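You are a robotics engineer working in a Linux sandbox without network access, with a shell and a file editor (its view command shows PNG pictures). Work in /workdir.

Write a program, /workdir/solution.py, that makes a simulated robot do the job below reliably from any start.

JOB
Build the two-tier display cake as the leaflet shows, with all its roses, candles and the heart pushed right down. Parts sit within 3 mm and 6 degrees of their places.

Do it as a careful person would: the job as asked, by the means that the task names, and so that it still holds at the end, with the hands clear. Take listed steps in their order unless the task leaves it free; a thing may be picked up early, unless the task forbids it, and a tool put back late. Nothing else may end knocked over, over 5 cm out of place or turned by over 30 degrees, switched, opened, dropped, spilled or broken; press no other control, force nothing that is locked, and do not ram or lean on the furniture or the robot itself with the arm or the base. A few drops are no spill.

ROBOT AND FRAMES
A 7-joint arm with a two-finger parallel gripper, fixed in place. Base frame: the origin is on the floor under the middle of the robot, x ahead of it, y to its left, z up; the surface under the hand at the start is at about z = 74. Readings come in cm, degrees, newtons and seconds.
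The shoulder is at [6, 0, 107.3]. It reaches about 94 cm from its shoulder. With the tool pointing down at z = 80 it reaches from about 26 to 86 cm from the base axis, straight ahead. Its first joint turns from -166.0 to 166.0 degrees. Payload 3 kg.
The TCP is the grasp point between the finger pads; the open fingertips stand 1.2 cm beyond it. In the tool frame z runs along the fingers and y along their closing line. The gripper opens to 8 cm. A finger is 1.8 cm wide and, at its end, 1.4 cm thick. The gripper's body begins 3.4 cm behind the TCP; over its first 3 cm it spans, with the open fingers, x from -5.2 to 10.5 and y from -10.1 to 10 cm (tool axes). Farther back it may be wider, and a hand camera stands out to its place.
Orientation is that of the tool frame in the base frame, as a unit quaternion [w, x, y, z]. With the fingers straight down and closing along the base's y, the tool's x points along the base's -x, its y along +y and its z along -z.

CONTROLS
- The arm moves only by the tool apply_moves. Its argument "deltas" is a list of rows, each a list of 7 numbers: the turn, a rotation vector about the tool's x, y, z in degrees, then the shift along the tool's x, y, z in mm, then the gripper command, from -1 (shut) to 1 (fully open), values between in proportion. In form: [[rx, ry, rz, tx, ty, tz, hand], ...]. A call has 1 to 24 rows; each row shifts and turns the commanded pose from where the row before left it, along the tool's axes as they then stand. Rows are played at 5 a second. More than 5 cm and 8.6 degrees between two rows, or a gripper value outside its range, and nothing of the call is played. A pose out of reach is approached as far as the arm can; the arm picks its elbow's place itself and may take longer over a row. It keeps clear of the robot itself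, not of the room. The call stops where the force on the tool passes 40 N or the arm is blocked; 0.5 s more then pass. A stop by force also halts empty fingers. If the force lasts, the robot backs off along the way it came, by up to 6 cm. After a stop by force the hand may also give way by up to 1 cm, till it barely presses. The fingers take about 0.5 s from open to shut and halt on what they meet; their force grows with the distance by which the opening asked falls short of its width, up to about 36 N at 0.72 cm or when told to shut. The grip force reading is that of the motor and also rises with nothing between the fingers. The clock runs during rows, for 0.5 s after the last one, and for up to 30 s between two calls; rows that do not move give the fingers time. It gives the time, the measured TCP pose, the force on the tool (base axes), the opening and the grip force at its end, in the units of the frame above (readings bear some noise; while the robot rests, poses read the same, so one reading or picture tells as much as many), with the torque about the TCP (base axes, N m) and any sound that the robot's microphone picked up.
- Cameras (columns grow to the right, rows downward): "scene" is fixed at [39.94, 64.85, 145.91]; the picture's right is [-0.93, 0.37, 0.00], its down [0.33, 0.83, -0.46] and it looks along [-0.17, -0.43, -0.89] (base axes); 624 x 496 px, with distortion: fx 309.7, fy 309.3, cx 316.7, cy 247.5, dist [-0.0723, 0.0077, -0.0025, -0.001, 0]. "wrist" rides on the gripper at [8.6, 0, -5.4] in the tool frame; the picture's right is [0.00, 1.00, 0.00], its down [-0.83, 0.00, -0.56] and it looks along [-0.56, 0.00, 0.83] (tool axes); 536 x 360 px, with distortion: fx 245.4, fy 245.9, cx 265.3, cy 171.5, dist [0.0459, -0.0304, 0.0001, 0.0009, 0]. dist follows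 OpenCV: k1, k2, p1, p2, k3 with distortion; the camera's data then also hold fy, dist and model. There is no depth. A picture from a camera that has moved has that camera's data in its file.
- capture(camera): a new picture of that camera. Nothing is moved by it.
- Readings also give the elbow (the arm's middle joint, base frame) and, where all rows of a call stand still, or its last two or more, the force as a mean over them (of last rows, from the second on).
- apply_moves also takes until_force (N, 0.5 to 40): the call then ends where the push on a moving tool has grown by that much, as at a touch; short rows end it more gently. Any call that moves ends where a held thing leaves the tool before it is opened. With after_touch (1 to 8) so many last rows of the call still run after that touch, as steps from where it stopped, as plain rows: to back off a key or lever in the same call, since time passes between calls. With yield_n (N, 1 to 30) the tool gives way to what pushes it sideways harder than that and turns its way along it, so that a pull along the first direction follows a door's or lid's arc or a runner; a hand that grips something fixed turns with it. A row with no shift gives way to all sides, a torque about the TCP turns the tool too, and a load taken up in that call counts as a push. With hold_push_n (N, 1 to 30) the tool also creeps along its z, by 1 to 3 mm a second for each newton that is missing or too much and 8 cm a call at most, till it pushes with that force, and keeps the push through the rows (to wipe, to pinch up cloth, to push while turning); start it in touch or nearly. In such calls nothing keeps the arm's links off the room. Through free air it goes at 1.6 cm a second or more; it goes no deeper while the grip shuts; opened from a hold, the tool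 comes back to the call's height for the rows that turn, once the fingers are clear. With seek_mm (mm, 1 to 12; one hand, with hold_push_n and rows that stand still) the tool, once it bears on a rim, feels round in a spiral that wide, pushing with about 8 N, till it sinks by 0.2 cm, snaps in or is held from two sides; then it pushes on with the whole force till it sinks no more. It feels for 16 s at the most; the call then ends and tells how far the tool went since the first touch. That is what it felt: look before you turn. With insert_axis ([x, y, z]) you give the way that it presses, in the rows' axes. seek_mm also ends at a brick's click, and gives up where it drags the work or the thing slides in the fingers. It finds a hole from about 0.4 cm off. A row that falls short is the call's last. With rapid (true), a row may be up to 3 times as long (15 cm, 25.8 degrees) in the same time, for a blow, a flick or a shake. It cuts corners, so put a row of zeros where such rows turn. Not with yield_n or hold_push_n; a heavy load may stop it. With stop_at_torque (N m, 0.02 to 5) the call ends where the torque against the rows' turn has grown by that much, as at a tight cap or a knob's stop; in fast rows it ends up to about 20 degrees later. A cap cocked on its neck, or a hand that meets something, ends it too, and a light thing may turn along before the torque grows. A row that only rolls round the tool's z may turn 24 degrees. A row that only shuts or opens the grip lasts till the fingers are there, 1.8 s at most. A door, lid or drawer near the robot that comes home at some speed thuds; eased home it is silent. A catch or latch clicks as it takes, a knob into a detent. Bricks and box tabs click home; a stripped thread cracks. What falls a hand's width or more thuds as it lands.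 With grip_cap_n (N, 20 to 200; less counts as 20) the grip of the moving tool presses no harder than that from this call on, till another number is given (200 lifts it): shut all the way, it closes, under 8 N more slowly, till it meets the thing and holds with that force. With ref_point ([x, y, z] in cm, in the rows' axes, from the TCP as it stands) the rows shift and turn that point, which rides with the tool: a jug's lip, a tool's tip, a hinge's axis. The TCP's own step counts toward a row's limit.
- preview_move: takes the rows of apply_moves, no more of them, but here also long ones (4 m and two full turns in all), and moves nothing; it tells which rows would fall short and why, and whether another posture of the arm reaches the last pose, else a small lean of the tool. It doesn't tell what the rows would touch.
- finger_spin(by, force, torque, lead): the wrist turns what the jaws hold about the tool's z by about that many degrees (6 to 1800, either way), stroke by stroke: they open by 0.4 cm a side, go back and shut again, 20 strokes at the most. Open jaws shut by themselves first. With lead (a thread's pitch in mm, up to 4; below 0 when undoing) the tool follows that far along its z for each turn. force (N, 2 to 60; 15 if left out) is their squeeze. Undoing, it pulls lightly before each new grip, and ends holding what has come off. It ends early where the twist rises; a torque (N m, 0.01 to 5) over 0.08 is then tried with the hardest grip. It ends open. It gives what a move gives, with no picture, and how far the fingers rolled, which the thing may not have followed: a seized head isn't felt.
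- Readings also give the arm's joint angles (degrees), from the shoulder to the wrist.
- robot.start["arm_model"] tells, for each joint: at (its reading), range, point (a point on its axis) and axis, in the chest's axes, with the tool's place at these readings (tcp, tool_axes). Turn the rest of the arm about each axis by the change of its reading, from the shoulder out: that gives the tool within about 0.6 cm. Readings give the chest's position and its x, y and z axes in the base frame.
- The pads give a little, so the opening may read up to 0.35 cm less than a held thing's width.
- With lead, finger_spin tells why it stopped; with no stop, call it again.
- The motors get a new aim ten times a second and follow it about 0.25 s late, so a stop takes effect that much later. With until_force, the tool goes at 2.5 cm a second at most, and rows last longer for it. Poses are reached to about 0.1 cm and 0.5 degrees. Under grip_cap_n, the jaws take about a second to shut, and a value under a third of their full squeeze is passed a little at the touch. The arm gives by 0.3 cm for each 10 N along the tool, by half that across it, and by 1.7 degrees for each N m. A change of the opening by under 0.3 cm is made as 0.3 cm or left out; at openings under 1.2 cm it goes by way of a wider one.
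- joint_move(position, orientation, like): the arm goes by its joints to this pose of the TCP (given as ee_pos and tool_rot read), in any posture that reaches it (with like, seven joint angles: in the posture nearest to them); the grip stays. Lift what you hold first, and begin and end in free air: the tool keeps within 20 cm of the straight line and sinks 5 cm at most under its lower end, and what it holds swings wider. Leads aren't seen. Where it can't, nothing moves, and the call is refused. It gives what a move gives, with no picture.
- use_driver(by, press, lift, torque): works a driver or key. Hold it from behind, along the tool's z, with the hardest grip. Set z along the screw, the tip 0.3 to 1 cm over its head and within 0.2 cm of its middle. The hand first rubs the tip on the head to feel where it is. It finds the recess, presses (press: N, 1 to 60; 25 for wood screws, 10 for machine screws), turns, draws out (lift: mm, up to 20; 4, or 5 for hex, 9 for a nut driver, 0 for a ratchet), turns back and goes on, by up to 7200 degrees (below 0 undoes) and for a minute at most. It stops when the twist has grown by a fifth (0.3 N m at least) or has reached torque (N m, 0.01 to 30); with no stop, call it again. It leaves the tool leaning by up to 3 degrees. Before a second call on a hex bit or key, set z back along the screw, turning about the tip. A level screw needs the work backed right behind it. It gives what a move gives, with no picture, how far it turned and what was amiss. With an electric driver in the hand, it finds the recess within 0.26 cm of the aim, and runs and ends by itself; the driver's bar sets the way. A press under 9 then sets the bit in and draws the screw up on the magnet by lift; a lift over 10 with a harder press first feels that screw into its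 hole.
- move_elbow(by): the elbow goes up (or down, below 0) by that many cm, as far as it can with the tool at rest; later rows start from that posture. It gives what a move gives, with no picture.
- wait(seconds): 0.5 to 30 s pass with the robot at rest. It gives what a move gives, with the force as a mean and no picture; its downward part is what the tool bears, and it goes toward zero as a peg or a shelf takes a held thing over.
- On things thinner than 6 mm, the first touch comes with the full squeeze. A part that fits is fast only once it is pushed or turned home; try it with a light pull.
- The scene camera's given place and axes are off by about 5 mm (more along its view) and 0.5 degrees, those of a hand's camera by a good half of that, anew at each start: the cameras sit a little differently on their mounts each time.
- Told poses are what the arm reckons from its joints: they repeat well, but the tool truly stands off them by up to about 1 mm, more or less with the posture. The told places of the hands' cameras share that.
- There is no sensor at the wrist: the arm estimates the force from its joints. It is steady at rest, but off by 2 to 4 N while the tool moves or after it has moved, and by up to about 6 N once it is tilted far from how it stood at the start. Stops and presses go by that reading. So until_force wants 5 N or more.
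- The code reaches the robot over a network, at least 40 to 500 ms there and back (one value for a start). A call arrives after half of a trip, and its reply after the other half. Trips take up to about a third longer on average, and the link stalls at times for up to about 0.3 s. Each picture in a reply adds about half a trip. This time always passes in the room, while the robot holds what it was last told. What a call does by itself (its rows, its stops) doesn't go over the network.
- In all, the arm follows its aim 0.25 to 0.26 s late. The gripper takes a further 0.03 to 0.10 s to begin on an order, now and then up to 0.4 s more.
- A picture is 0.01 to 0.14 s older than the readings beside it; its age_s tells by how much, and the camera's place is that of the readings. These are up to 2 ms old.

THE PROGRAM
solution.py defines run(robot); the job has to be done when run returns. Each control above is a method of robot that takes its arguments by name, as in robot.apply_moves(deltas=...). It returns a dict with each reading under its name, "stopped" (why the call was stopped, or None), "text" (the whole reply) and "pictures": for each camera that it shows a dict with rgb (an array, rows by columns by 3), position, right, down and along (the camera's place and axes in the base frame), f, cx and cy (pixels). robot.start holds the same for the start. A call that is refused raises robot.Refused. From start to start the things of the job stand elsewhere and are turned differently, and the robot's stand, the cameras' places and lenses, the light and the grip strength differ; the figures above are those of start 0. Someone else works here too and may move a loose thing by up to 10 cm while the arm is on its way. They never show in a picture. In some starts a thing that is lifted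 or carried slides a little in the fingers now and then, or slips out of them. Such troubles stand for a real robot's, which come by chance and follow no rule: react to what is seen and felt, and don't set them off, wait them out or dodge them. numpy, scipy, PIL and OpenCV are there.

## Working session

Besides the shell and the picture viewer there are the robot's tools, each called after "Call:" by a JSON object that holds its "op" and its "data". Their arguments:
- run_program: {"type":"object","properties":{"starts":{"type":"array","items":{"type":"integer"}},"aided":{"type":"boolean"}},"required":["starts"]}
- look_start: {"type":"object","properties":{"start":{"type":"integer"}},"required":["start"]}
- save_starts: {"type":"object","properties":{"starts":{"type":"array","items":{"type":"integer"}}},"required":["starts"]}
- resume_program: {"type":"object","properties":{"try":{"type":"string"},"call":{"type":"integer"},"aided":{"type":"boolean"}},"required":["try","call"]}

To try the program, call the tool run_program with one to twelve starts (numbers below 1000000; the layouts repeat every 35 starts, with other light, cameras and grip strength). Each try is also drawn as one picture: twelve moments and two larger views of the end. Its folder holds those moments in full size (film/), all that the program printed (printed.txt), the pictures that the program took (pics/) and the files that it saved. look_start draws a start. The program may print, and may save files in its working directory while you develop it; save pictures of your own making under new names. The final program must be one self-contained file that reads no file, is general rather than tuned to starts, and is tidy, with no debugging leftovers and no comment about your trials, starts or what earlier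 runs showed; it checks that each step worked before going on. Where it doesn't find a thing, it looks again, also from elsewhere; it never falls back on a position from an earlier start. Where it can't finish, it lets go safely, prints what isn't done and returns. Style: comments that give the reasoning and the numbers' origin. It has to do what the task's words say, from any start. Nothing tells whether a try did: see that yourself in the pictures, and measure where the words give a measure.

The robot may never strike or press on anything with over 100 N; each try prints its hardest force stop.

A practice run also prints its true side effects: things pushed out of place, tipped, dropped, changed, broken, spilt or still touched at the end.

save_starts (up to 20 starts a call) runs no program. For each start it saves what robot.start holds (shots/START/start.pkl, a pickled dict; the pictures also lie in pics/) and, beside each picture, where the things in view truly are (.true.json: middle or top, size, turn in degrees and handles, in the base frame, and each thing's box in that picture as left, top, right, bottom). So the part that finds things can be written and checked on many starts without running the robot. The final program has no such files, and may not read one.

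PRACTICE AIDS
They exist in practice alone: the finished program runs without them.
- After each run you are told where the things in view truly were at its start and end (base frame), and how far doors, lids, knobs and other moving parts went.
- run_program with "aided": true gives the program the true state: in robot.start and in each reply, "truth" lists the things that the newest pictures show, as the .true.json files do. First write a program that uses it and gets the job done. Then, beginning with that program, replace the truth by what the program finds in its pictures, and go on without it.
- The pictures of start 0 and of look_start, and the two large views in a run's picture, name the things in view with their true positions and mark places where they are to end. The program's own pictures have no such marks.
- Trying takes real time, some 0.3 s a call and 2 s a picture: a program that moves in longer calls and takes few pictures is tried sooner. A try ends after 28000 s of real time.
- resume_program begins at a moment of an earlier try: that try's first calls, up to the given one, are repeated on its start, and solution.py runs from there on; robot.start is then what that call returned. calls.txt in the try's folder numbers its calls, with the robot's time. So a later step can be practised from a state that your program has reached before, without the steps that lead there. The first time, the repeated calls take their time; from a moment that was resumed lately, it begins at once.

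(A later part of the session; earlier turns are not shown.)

```bash
cd /workdir; ls . dev tmp runs; wc dev/*.py; cat dev/p1.py dev/p2.py
```

```text
.:
dev
pics
runs
shots
solution.py
start0
tmp

dev:
base0.py
dl.py
kin0.py
lay.py
p1.py
p2.py
p3.py
p4.py
p5.py
t0.py
t1.py
t2.py
t3.py
x1.py
x2.py
x3.py
x4.py
x5.py
x6.py
x_collect.py
x_common.py
x_m.py
x_t.py

runs:
002_start1
004_start1
005_start1
006_start1
007_start1
008_start1
009_start1
010_start1
011_start1
012_start1
013_start1
014_start0
014_start5
015_start1
015_start13
015_start16
015_start17
015_start22
015_start23
015_start27
015_start3
015_start33
016_start2
017_start2
018_start2
019_start2
020_start2
021_start2
022_start2
023_start2
024_start2
025_start2
026_start2

tmp:
a.png
an.py
b.png
c1.py
kin0.py
last.sh
m_scene_0.png
m_scene_18.png
m_scene_27.png
m_scene_9.png
m_wrist_0.png
m_wrist_18.png
m_wrist_27.png
m_wrist_9.png
mont.py
s1.py
s2.py
s3.py
sd.py
show.py
t.py
   54   176  3234 dev/base0.py
   14    40   729 dev/dl.py
   45   124  2884 dev/kin0.py
   15    66   979 dev/lay.py
  284  1398 10375 dev/p1.py
  240  1305 10777 dev/p2.py
  125   890  6419 dev/p3.py
  330  1990 16589 dev/p4.py
  190  1197  9255 dev/p5.py
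    6    17   323 dev/t0.py
    8    25   401 dev/t1.py
   18    49   897 dev/t2.py
   29   100  1777 dev/t3.py
   26   255  1840 dev/x1.py
   44   428  3138 dev/x2.py
   52   661  4637 dev/x3.py
   36   433  2824 dev/x4.py
   58   636  4411 dev/x5.py
   50   807  5417 dev/x6.py
   50   383  2835 dev/x_collect.py
   61   612  4197 dev/x_common.py
    1     7    64 dev/x_m.py
    4    43   446 dev/x_t.py
 1740 11642 94448 total
from functools import cached_property

import cv2
import numpy as np
from scipy import ndimage
from scipy.optimize import least_squares
from scipy.spatial.transform import Rotation

UP = np.array([0.0, 0.0, 1.0])
TABLE = 74.0


# --------------------------------------------------------------------------------------
# Vectors and turns
# --------------------------------------------------------------------------------------

def unit(v):
    v = np.asarray(v, float)
    return v / np.linalg.norm(v)


def level(v):
    """The part of v that lies in the table's plane."""
    return np.array([v[0], v[1], 0.0])


def at_height(p, z):
    return np.array([p[0], p[1], z])


def heading(degrees):
    a = np.radians(degrees)
    return np.array([np.cos(a), np.sin(a), 0.0])


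def azimuth(v):
    return float(np.degrees(np.arctan2(v[1], v[0])))


def wrap(degrees, period=360.0):
    return (degrees + period / 2) % period - period / 2


def turn(axis, degrees):
    return cv2.Rodrigues(unit(axis) * np.radians(degrees))[0]


def turn_vector(R):
    return Rotation.from_matrix(R).as_rotvec()


def turn_by(vector):
    return cv2.Rodrigues(np.asarray(vector, float))[0]


def angle_of(R):
    return float(np.degrees(np.arccos(np.clip((np.trace(R) - 1) / 2, -1, 1))))


def angle_between(a, b):
    return float(np.degrees(np.arccos(np.clip(unit(a) @ unit(b), -1, 1))))


def swing(a, b):
    """The smallest turn that takes direction a to direction b."""
    axis = np.cross(unit(a), unit(b))
    if np.linalg.norm(axis) < 1e-9:
        axis = frame(a)[:, 0]
    return turn(axis, angle_between(a, b))


def frame(z, x=None):
    """Axes (as columns) with the given z, and with x as near to the given one as can be."""
    z = unit(z)
    x = np.eye(3)[np.argmin(np.abs(z))] if x is None else np.asarray(x, float)
    x = unit(x - z * (x @ z))
    return np.column_stack([x, np.cross(z, x), z])


# --------------------------------------------------------------------------------------
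# The arm's kinematics (link lengths and joint ranges as robot.start["arm_model"] has them)
# --------------------------------------------------------------------------------------

SHOULDER = np.array([6.0, 0.0, 107.3])
UPPER_ARM = np.array([8.25, 0.0, 31.6])
FOREARM = np.array([-8.25, 0.0, 38.4])
WRIST_TO_TCP = np.array([-8.8, 0.0, 20.7])
# Joint 4 reads 27 degrees with the arm stretched; 36 keeps it off that singular posture.
RANGES = np.array([[-164, 164], [-99, 99], [-164, 164], [36, 174], [-164, 164], [-33, 179],
                   [-209, 119]], float)


def about_z(a):
    R = np.zeros(np.shape(a) + (3, 3))
    R[..., 0, 0] = R[..., 1, 1] = np.cos(a)
    R[..., 1, 0] = np.sin(a)
    R[..., 0, 1] = -np.sin(a)
    R[..., 2, 2] = 1
    return R


def about_y(a):
    R = np.zeros(np.shape(a) + (3, 3))
    R[..., 0, 0] = R[..., 2, 2] = np.cos(a)
    R[..., 0, 2] = np.sin(a)
    R[..., 2, 0] = -np.sin(a)
    R[..., 1, 1] = 1
    return R


def chain(joints):
    """For one posture: the seven joints' axes, a point on each, the TCP and the tool's axes."""
    q = np.radians(joints)
    z, y = about_z(q), about_y(q)
    first = z[0] @ y[1]
    upper = first @ z[2]
    elbow = SHOULDER + upper @ UPPER_ARM
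    fore = upper @ y[3]
    wrist = elbow + fore @ FOREARM
    last = fore @ z[4] @ y[5]
    p = wrist + last @ WRIST_TO_TCP
    axes = np.array([UP, first[:, 1], upper[:, 2], upper[:, 1], fore[:, 2], last[:, 1], last[:, 2]])
    return axes, np.array([SHOULDER] * 3 + [elbow, wrist, wrist, p]), p, last @ z[6]


def forward(joints):
    return chain(joints)[2:]


def follow(joints, p, R):
    """The posture that a short straight move ends in: the arm turns its joints least."""
    q = np.array(joints, float)
    for _ in range(8):
        axes, points, now, facing = chain(q)
        # Turns count 30 cm to the radian, about the length of the hand and wrist.
        error = np.concatenate([p - now, 30 * cv2.Rodrigues(R @ facing.T)[0].ravel()])
        if np.abs(error).max() < 0.05:
            return q if ((q > RANGES[:, 0]) & (q < RANGES[:, 1])).all() else None
        J = np.hstack([np.cross(axes, now - points), 30 * axes]).T
        q += np.degrees(J.T @ np.linalg.solve(J @ J.T + 0.5 * np.eye(6), error))
    return None


def postures(p, R):
    """All postures that reach a tool pose, in closed form for each 3 degrees of joint 7."""
    q7 = np.radians(np.arange(RANGES[6, 0], RANGES[6, 1], 3.0))
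    last = R @ about_z(-q7)
    to_shoulder = np.einsum("nji,nj->ni", last, SHOULDER - p + last @ WRIST_TO_TCP)
    a, b = np.linalg.norm(UPPER_ARM), np.linalg.norm(FOREARM)
    cosine = ((to_shoulder ** 2).sum(1) - a * a - b * b) / (2 * a * b)
    stretched = np.arctan2(UPPER_ARM[0], UPPER_ARM[2]) - np.arctan2(FOREARM[0], FOREARM[2])
    q4 = np.arccos(np.clip(cosine, -1, 1)) + stretched
    in_forearm = -(FOREARM + about_y(-q4) @ UPPER_ARM)
    ratio = in_forearm[:, 2] / np.hypot(to_shoulder[:, 0], to_shoulder[:, 2])
    ok = (np.abs(cosine) < 1) & (np.abs(ratio) < 1)
    if not ok.any():
        return np.empty((0, 7))
    q7, last, to_shoulder, q4, in_forearm, ratio = (
        v[ok] for v in (q7, last, to_shoulder, q4, in_forearm, ratio))
    found = []
    for sign in (1, -1):
        q6 = sign * np.arccos(ratio) - np.arctan2(to_shoulder[:, 0], to_shoulder[:, 2])
        w = np.einsum("nij,nj->ni", about_y(q6), to_shoulder)
        q5 = np.arctan2(0, in_forearm[:, 0]) - np.arctan2(w[:, 1], w[:, 0])
        upper = last @ about_y(-q6) @ about_z(-q5) @ about_y(-q4)
        for side in (1, -1):
            found.append(np.column_stack([
                np.arctan2(side * upper[:, 1, 2], side * upper[:, 0, 2]),
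                side * np.arccos(np.clip(upper[:, 2, 2], -1, 1)),
                np.arctan2(side * upper[:, 2, 1], -side * upper[:, 2, 0]), q4, q5, q6, q7]))
    middle = RANGES.mean(1)
    q = wrap(np.degrees(np.vstack(found)) - middle) + middle
    return q[((q > RANGES[:, 0]) & (q < RANGES[:, 1])).all(1)]


def strain(q):
    """How awkward a posture is: near a joint's end, elbow swung out, leaning back."""
    margin = np.minimum(q - RANGES[:, 0], RANGES[:, 1] - q)
    margin[..., 3] += 12
    return ((np.maximum(0, 25 - margin) ** 2).sum(-1) / 100 + (q[..., 2] / 50) ** 2
            + (q[..., 4] / 110) ** 2 + (np.maximum(0, -25 - q[..., 1]) / 15) ** 2)


def best_posture(p, R):
    q = postures(p, R)
    return q[np.argmin(strain(q))] if len(q) else None


# --------------------------------------------------------------------------------------
# Room for the hand: points on the robot against simple solids
# --------------------------------------------------------------------------------------

def box_skin(xs, ys, zs, step):
    """Points on the faces of a box."""
    axes = [np.linspace(lo, hi, int(np.ceil((hi - lo) / step)) + 1) for lo, hi in (xs, ys, zs)]
    grid = np.stack(np.meshgrid(*axes, indexing="ij"), -1)
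    outer = np.ones(grid.shape[:3], bool)
    outer[1:-1, 1:-1, 1:-1] = False
    return grid[outer]


def hand_body():
    """The gripper's body in the tool frame, as measured on its pictures and by touch."""
    body = box_skin((-2.2, 2.2), (-9.2, 9.2), (-10.5, -3.4), 0.8)
    back = -3.4 - body[:, 2]
    body[:, 0] *= 1 + back / 17
    body[:, 1] *= 1 + 0.1 * np.minimum(back / 1.5, 1)
    camera = box_skin((-1.3, 1.3), (-2.1, 2.1), (-2.4, 0.1), 0.8) @ CAMERA_BLOCK.T + CAMERA_PLACE
    bracket = np.linspace([8.5, 0, -7], [3, 0, -10], 8)
    return np.vstack([body, camera, bracket + [0, 1, 0], bracket - [0, 1, 0],
                      box_skin((-5.2, -2.5), (-2.1, 2.1), (-9.2, -4.6), 0.8),
                      box_skin((-3.6, 3.6), (-9, 9), (-17, -10.5), 1.8)])


def finger():
    """One finger, y counted outward from its pad: 1.4 thick at the tip, 2.4 farther back."""
    points = box_skin((-0.9, 0.9), (0, 1.35), (-3.4, 1.2), 0.46)
    back = np.clip((-0.3 - points[:, 2]) / 1.7, 0, 1)
    points[:, 0] *= 1 + 0.17 * back
    points[:, 1] *= 1 + 0.78 * back
    return points


CAMERA_PLACE = np.array([8.6, 0.0, -5.4])
CAMERA_AXES = np.column_stack([[0, 1, 0], [-0.8275, 0, -0.5613], [-0.5613, 0, 0.8275]])
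CAMERA_BLOCK = CAMERA_AXES[:, [1, 0, 2]]
HAND_BODY, FINGER = hand_body(), finger()


def hand_points(opening):
    one = FINGER + [0, opening / 2, 0]
    return np.vstack([one, one * [1, -1, 1], HAND_BODY])


def arm_balls(joints):
    """Centres and radii of balls that cover the wrist, the forearm and the elbow."""
    axes, points, p, R = chain(joints)
    elbow, wrist, across = points[3], points[4], axes[5]
    centres = [p - R[:, 2] * back for back in (14.5, 19, 24.5)]
    centres += [(centres[1] + wrist) / 2, wrist, wrist + 7 * across, wrist - 7 * across]
    centres += [wrist + (elbow - wrist) * t for t in (0.2, 0.4, 0.6, 0.8, 1.0)]
    return np.array(centres), np.array([4.8, 5, 5.5, 5.5, 6, 5.5, 5.5, 9, 8, 7, 8, 10])


class Can:
    """A cylinder from one end's middle to the other's."""

    def __init__(self, a, b, radius):
        self.centre, self.axis = (a + b) / 2, unit(b - a)
        self.half, self.radius = np.linalg.norm(b - a) / 2, radius

    def distance(self, points):
        d = points - self.centre
        along = d @ self.axis
        out = np.sqrt(np.maximum((d * d).sum(-1) - along ** 2, 0)) - self.radius
        over = np.abs(along) - self.half
        return (np.hypot(np.maximum(out, 0), np.maximum(over, 0))
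                + np.minimum(np.maximum(out, over), 0))


class Box:
    def __init__(self, centre, axes, size):
        self.centre, self.axes, self.half = centre, axes, np.asarray(size, float) / 2

    def distance(self, points):
        d = np.abs((points - self.centre) @ self.axes) - self.half
        return np.linalg.norm(np.maximum(d, 0), axis=-1) + np.minimum(d.max(-1), 0)


def gap(points, solids, enough=3.0):
    """The least distance from the points to the solids, counted up to `enough`."""
    middle = (points.min(0) + points.max(0)) / 2
    spread = np.sqrt(((points - middle) ** 2).sum(1).max())
    least = enough
    for solid in solids:
        if solid.distance(middle) - spread < least:
            least = min(least, solid.distance(points).min())
    return least


def arm_gap(joints, solids):
    centres, radii = arm_balls(joints)
    return min([(centres[:, 2] - radii).min() - TABLE]
               + [(solid.distance(centres) - radii).min() for solid in solids])


# --------------------------------------------------------------------------------------
# The arm
# --------------------------------------------------------------------------------------

class Setback(Exception):
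    """A step did not go as planned; the job looks again and tries anew."""


class Arm:
    """The robot's controls in base-frame terms, with the newest readings."""

    def __init__(self, robot):
        self.robot = robot
        self.opening = 8.0
        self.holding = False
        self.note(robot.start)

    def note(self, reply):
        self.reply = reply
        self.p = np.array(reply["ee_pos"], float)
        w, x, y, z = reply["tool_rot"]
        self.R = Rotation.from_quat([x, y, z, w]).as_matrix()
        self.q = np.array(reply["joint angles"], float)
        self.width = float(reply["gripper_width"])
        self.force = np.array(reply.get("mean force") or reply["wrist_force"], float)
        self.stopped = reply.get("stopped")

    def play(self, rows, **options):
        """Plays rows of (turn, shift); tells whether they all ran."""
        hand = self.opening / 4 - 1
        rows = [[float(v) for v in row] + [float(hand)] for row in rows]
        for first in range(0, len(rows), 24):
            self.note(self.robot.apply_moves(deltas=rows[first:first + 24], **options))
            if self.stopped:
                return False
        return True

    def glide(self, p, R=None, pace=3.0, turn_pace=6.0, ease=True, pivot=None, **options):
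        """A straight move at `pace` cm and `turn_pace` degrees a row at most.

        With `pivot` (tool frame) it is that point which goes straight, not the TCP.
        """
        R = self.R if R is None else R
        pivot = np.zeros(3) if pivot is None else pivot
        start, end = self.p + self.R @ pivot, p + R @ pivot
        vector = turn_vector(self.R.T @ R)
        count = max(np.linalg.norm(p - self.p) / pace,
                    np.degrees(np.linalg.norm(vector)) / turn_pace, 1)
        ease = ease and count > 1
        # Each call ends at rest, so a long move is eased call by call.
        calls = int(np.ceil(count * (1.5 if ease else 1) / 24))
        t = np.linspace(0, 1, int(np.ceil(count * (1.5 if ease else 1) / calls)) + 1)
        t = t * t * (3 - 2 * t) if ease else t
        origin = self.R
        for call in range(calls):
            shares = (call + t) / calls
            axes = [origin @ turn_by(vector * s) for s in shares]
            places = [start + (end - start) * s - A @ pivot for s, A in zip(shares, axes)]
            rows = [[*np.degrees(vector * (shares[i + 1] - shares[i])),
                     *(10 * axes[i].T @ (places[i + 1] - places[i]))] for i in range(len(t) - 1)]
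            if not self.play(rows, **options):
                return False
        return True

    def shift(self, by, **options):
        return self.glide(self.p + by, **options)

    def settle(self, p, R):
        """Takes out what a move left over (poses are reached to about 0.1 cm, 0.5 degrees)."""
        for _ in range(2):
            if np.linalg.norm(p - self.p) < 0.03 and angle_of(self.R.T @ R) < 0.3:
                break
            self.glide(p, R, pace=0.5, turn_pace=2)
        return np.linalg.norm(p - self.p) < 0.25

    def feel(self, by, force=5.0, pace=0.1):
        """Moves slowly until something pushes back; tells whether it did."""
        return not self.shift(by, pace=pace, ease=False, until_force=force)

    def swing_to(self, posture):
        p, R = forward(posture)
        x, y, z, w = Rotation.from_matrix(R).as_quat()
        self.note(self.robot.joint_move(position=[float(v) for v in p],
                                        orientation=[float(v) for v in (w, x, y, z)],
                                        like=[float(v) for v in posture]))
        return not self.stopped

    def set_opening(self, opening):
        self.opening = float(np.clip(opening, 0, 8))
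        self.play([[0] * 6] * 2)

    def squeeze(self, newtons=200):
        self.opening = 0.0
        self.play([[0] * 6] * 3, grip_cap_n=newtons)


# --------------------------------------------------------------------------------------
# Pictures
# --------------------------------------------------------------------------------------

def ramp(values, zero, one):
    return np.clip((values - zero) / (one - zero), 0, 1)


def colour_classes(rgb):
    """How much each pixel looks like each colour of the kit, from 0 to 1.

    The bounds lie halfway between the colours' log ratios, red/green and green/blue: wood
    (0.3, 0.35), gold (0.3, 1.1), orange (0.9, 1.5), pink (0.35, -0.05), red (1.3, -0.4).
    """
    red, green, blue = np.moveaxis(np.log(cv2.GaussianBlur(rgb, (0, 0), 0.6) + 4), -1, 0)
    warm, yellow = red - green, green - blue
    golden = yellow - 1.3 * warm
    plain = ramp(np.abs(warm), 0.24, 0.14)
    return {
        # Graded, since the table's sheen comes near to a shaded white.
        "white": ramp(green, np.log(55), np.log(200)) * plain * ramp(yellow, 0.4, 0.25),
        "beige": plain * ramp(yellow, 0.14, 0.24) * ramp(green, np.log(45), np.log(65)),
        "wood": (ramp(warm, 0.12, 0.22) * ramp(warm, 0.7, 0.55) * ramp(yellow, 0.08, 0.2)
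                 * ramp(golden, 0.45, 0.25)),
        "gold": ramp(golden, 0.15, 0.4) * ramp(warm, 0.7, 0.55) * ramp(warm, -0.2, -0.05),
        "orange": ramp(warm, 0.55, 0.75) * ramp(yellow, 0.3, 0.7),
        "pink": ramp(warm, 0.15, 0.27) * ramp(warm, 0.9, 0.7) * ramp(yellow, 0.2, 0.08),
        "red": ramp(warm, 0.45, 0.8) * ramp(yellow, 0.3, 0.0),
        "green": ramp(warm, -0.08, -0.25) * ramp(yellow, 0.1, 0.3)}


class View:
    """One picture with its camera.

    `mount` corrects the told place (cm) and axes (radians), `gains` the colours.
    """

    def __init__(self, picture, mount=np.zeros(6), gains=1.0):
        self.rgb = (np.asarray(picture["rgb"]) * gains).astype(np.float32)
        self.told_place = np.array(picture["position"], float)
        told = np.column_stack([picture["right"], picture["down"], picture["along"]])
        u, _, vt = np.linalg.svd(told)
        self.told_axes = u @ vt
        self.focal = np.array([picture["f"], picture.get("fy", picture["f"])], float)
        self.middle = np.array([picture["cx"], picture["cy"]], float)
        self.bend = np.array(picture.get("dist", np.zeros(5)), float)
        self.size = np.array(self.rgb.shape[1::-1])
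        self.hidden = np.zeros(self.rgb.shape[:2], bool)
        self.remount(mount)

    @cached_property
    def classes(self):
        return colour_classes(self.rgb)

    def remount(self, mount):
        self.place = self.told_place + self.told_axes @ mount[:3]
        self.axes = self.told_axes @ turn_by(mount[3:])

    def project(self, points):
        local = (points - self.place) @ self.axes
        depth = np.maximum(local[..., 2], 1e-3)
        # The lens polynomial folds back far outside the picture, so rays are cut off before.
        x, y = np.clip(local[..., 0] / depth, -1.5, 1.5), np.clip(local[..., 1] / depth, -1.2, 1.2)
        k1, k2, p1, p2, k3 = self.bend
        r2 = x * x + y * y
        radial = 1 + np.minimum(r2, 2) * (k1 + np.minimum(r2, 2) * (k2 + np.minimum(r2, 2) * k3))
        return self.middle + self.focal * np.stack(
            [x * radial + 2 * p1 * x * y + p2 * (r2 + 2 * x * x),
             y * radial + p1 * (r2 + 2 * y * y) + 2 * p2 * x * y], -1)

    def rays(self, pixels):
        plain = (np.asarray(pixels, float).reshape(-1, 1, 2) - self.middle) / self.focal
        xy = cv2.undistortPoints(plain, np.eye(3), self.bend).reshape(-1, 2)
        return np.column_stack([xy, np.ones(len(xy))]) @ self.axes.T

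    def on_level(self, pixels, z):
        rays = self.rays(pixels)
        return self.place + rays * ((z - self.place[2]) / rays[:, 2:])

    def read(self, image, pixels):
        """The image's values at (fractional) pixels, of any array shape."""
        flat = np.asarray(pixels, np.float32).reshape(-1, 2)
        rows = -(-len(flat) // 1024)
        grid = np.resize(flat, (rows, 1024, 2)) if rows > 1 else flat[None]
        values = cv2.remap(image, grid, None, cv2.INTER_LINEAR, borderMode=cv2.BORDER_REPLICATE)
        values = values.reshape((-1,) + image.shape[2:])[:len(flat)]
        return values.reshape(np.shape(pixels)[:-1] + image.shape[2:])

    def shadow(self, bodies, margin):
        """The pixels that convex bodies, each given by its corners, cover."""
        mask = np.zeros(self.hidden.shape, np.uint8)
        for corners in bodies:
            ahead = corners[(corners - self.place) @ self.axes[:, 2] > 1]
            if len(ahead) > 2:
                hull = cv2.convexHull(np.round(self.project(ahead)).astype(np.int32))
                cv2.fillConvexPoly(mask, hull, 1)
        return cv2.dilate(mask, disc_kernel(margin)) > 0

    def hide_fingers(self, p, R, opening):
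        tip, root = (FINGER[part] + [0, opening / 2, 0]
                     for part in (FINGER[:, 2] > -0.8, FINGER[:, 2] < -0.3))
        root = np.vstack([root, root - [0, 0, 1.6]])
        self.hidden = self.shadow([(part * [1, side, 1]) @ R.T + p
                                   for part in (tip, root) for side in (1, -1)], 2)

    def shows(self, pixels):
        """Whether pixels lie in the picture and not behind the robot's own fingers."""
        inside = ((pixels >= 1) & (pixels <= self.size - 2)).all(-1)
        u, v = np.moveaxis(np.clip(np.round(pixels), 0, self.size - 1).astype(int), -1, 0)
        return inside & ~self.hidden[v, u]


class Sheet:
    """A square grid on a plane: pictures are redrawn on it as if seen straight on."""

    def __init__(self, centre, half, step, axes=np.eye(3)):
        self.centre, self.step, self.axes = centre, step, axes
        self.count = int(round(half / step))
        line = np.arange(-self.count, self.count + 1) * step
        self.x, self.y = np.meshgrid(line, line)
        self.points = centre + self.x[..., None] * axes[:, 0] + self.y[..., None] * axes[:, 1]

    def draw(self, view, image):
        pixels = view.project(self.points)
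        return view.read(image, pixels), view.shows(pixels)

    def point(self, row, column):
        return self.centre + self.step * ((column - self.count) * self.axes[:, 0]
                                          + (row - self.count) * self.axes[:, 1])


def disc_kernel(radius):
    n = int(np.ceil(radius))
    y, x = np.mgrid[-n:n + 1, -n:n + 1]
    return (x * x + y * y <= radius * radius).astype(np.uint8)


def peaks(score, spacing, least, most):
    """(row, column) of the best local maxima."""
    top = (score == cv2.dilate(score, disc_kernel(spacing))) & (score > least)
    cells = np.argwhere(top)
    return cells[np.argsort(-score[top])[:most]]
```

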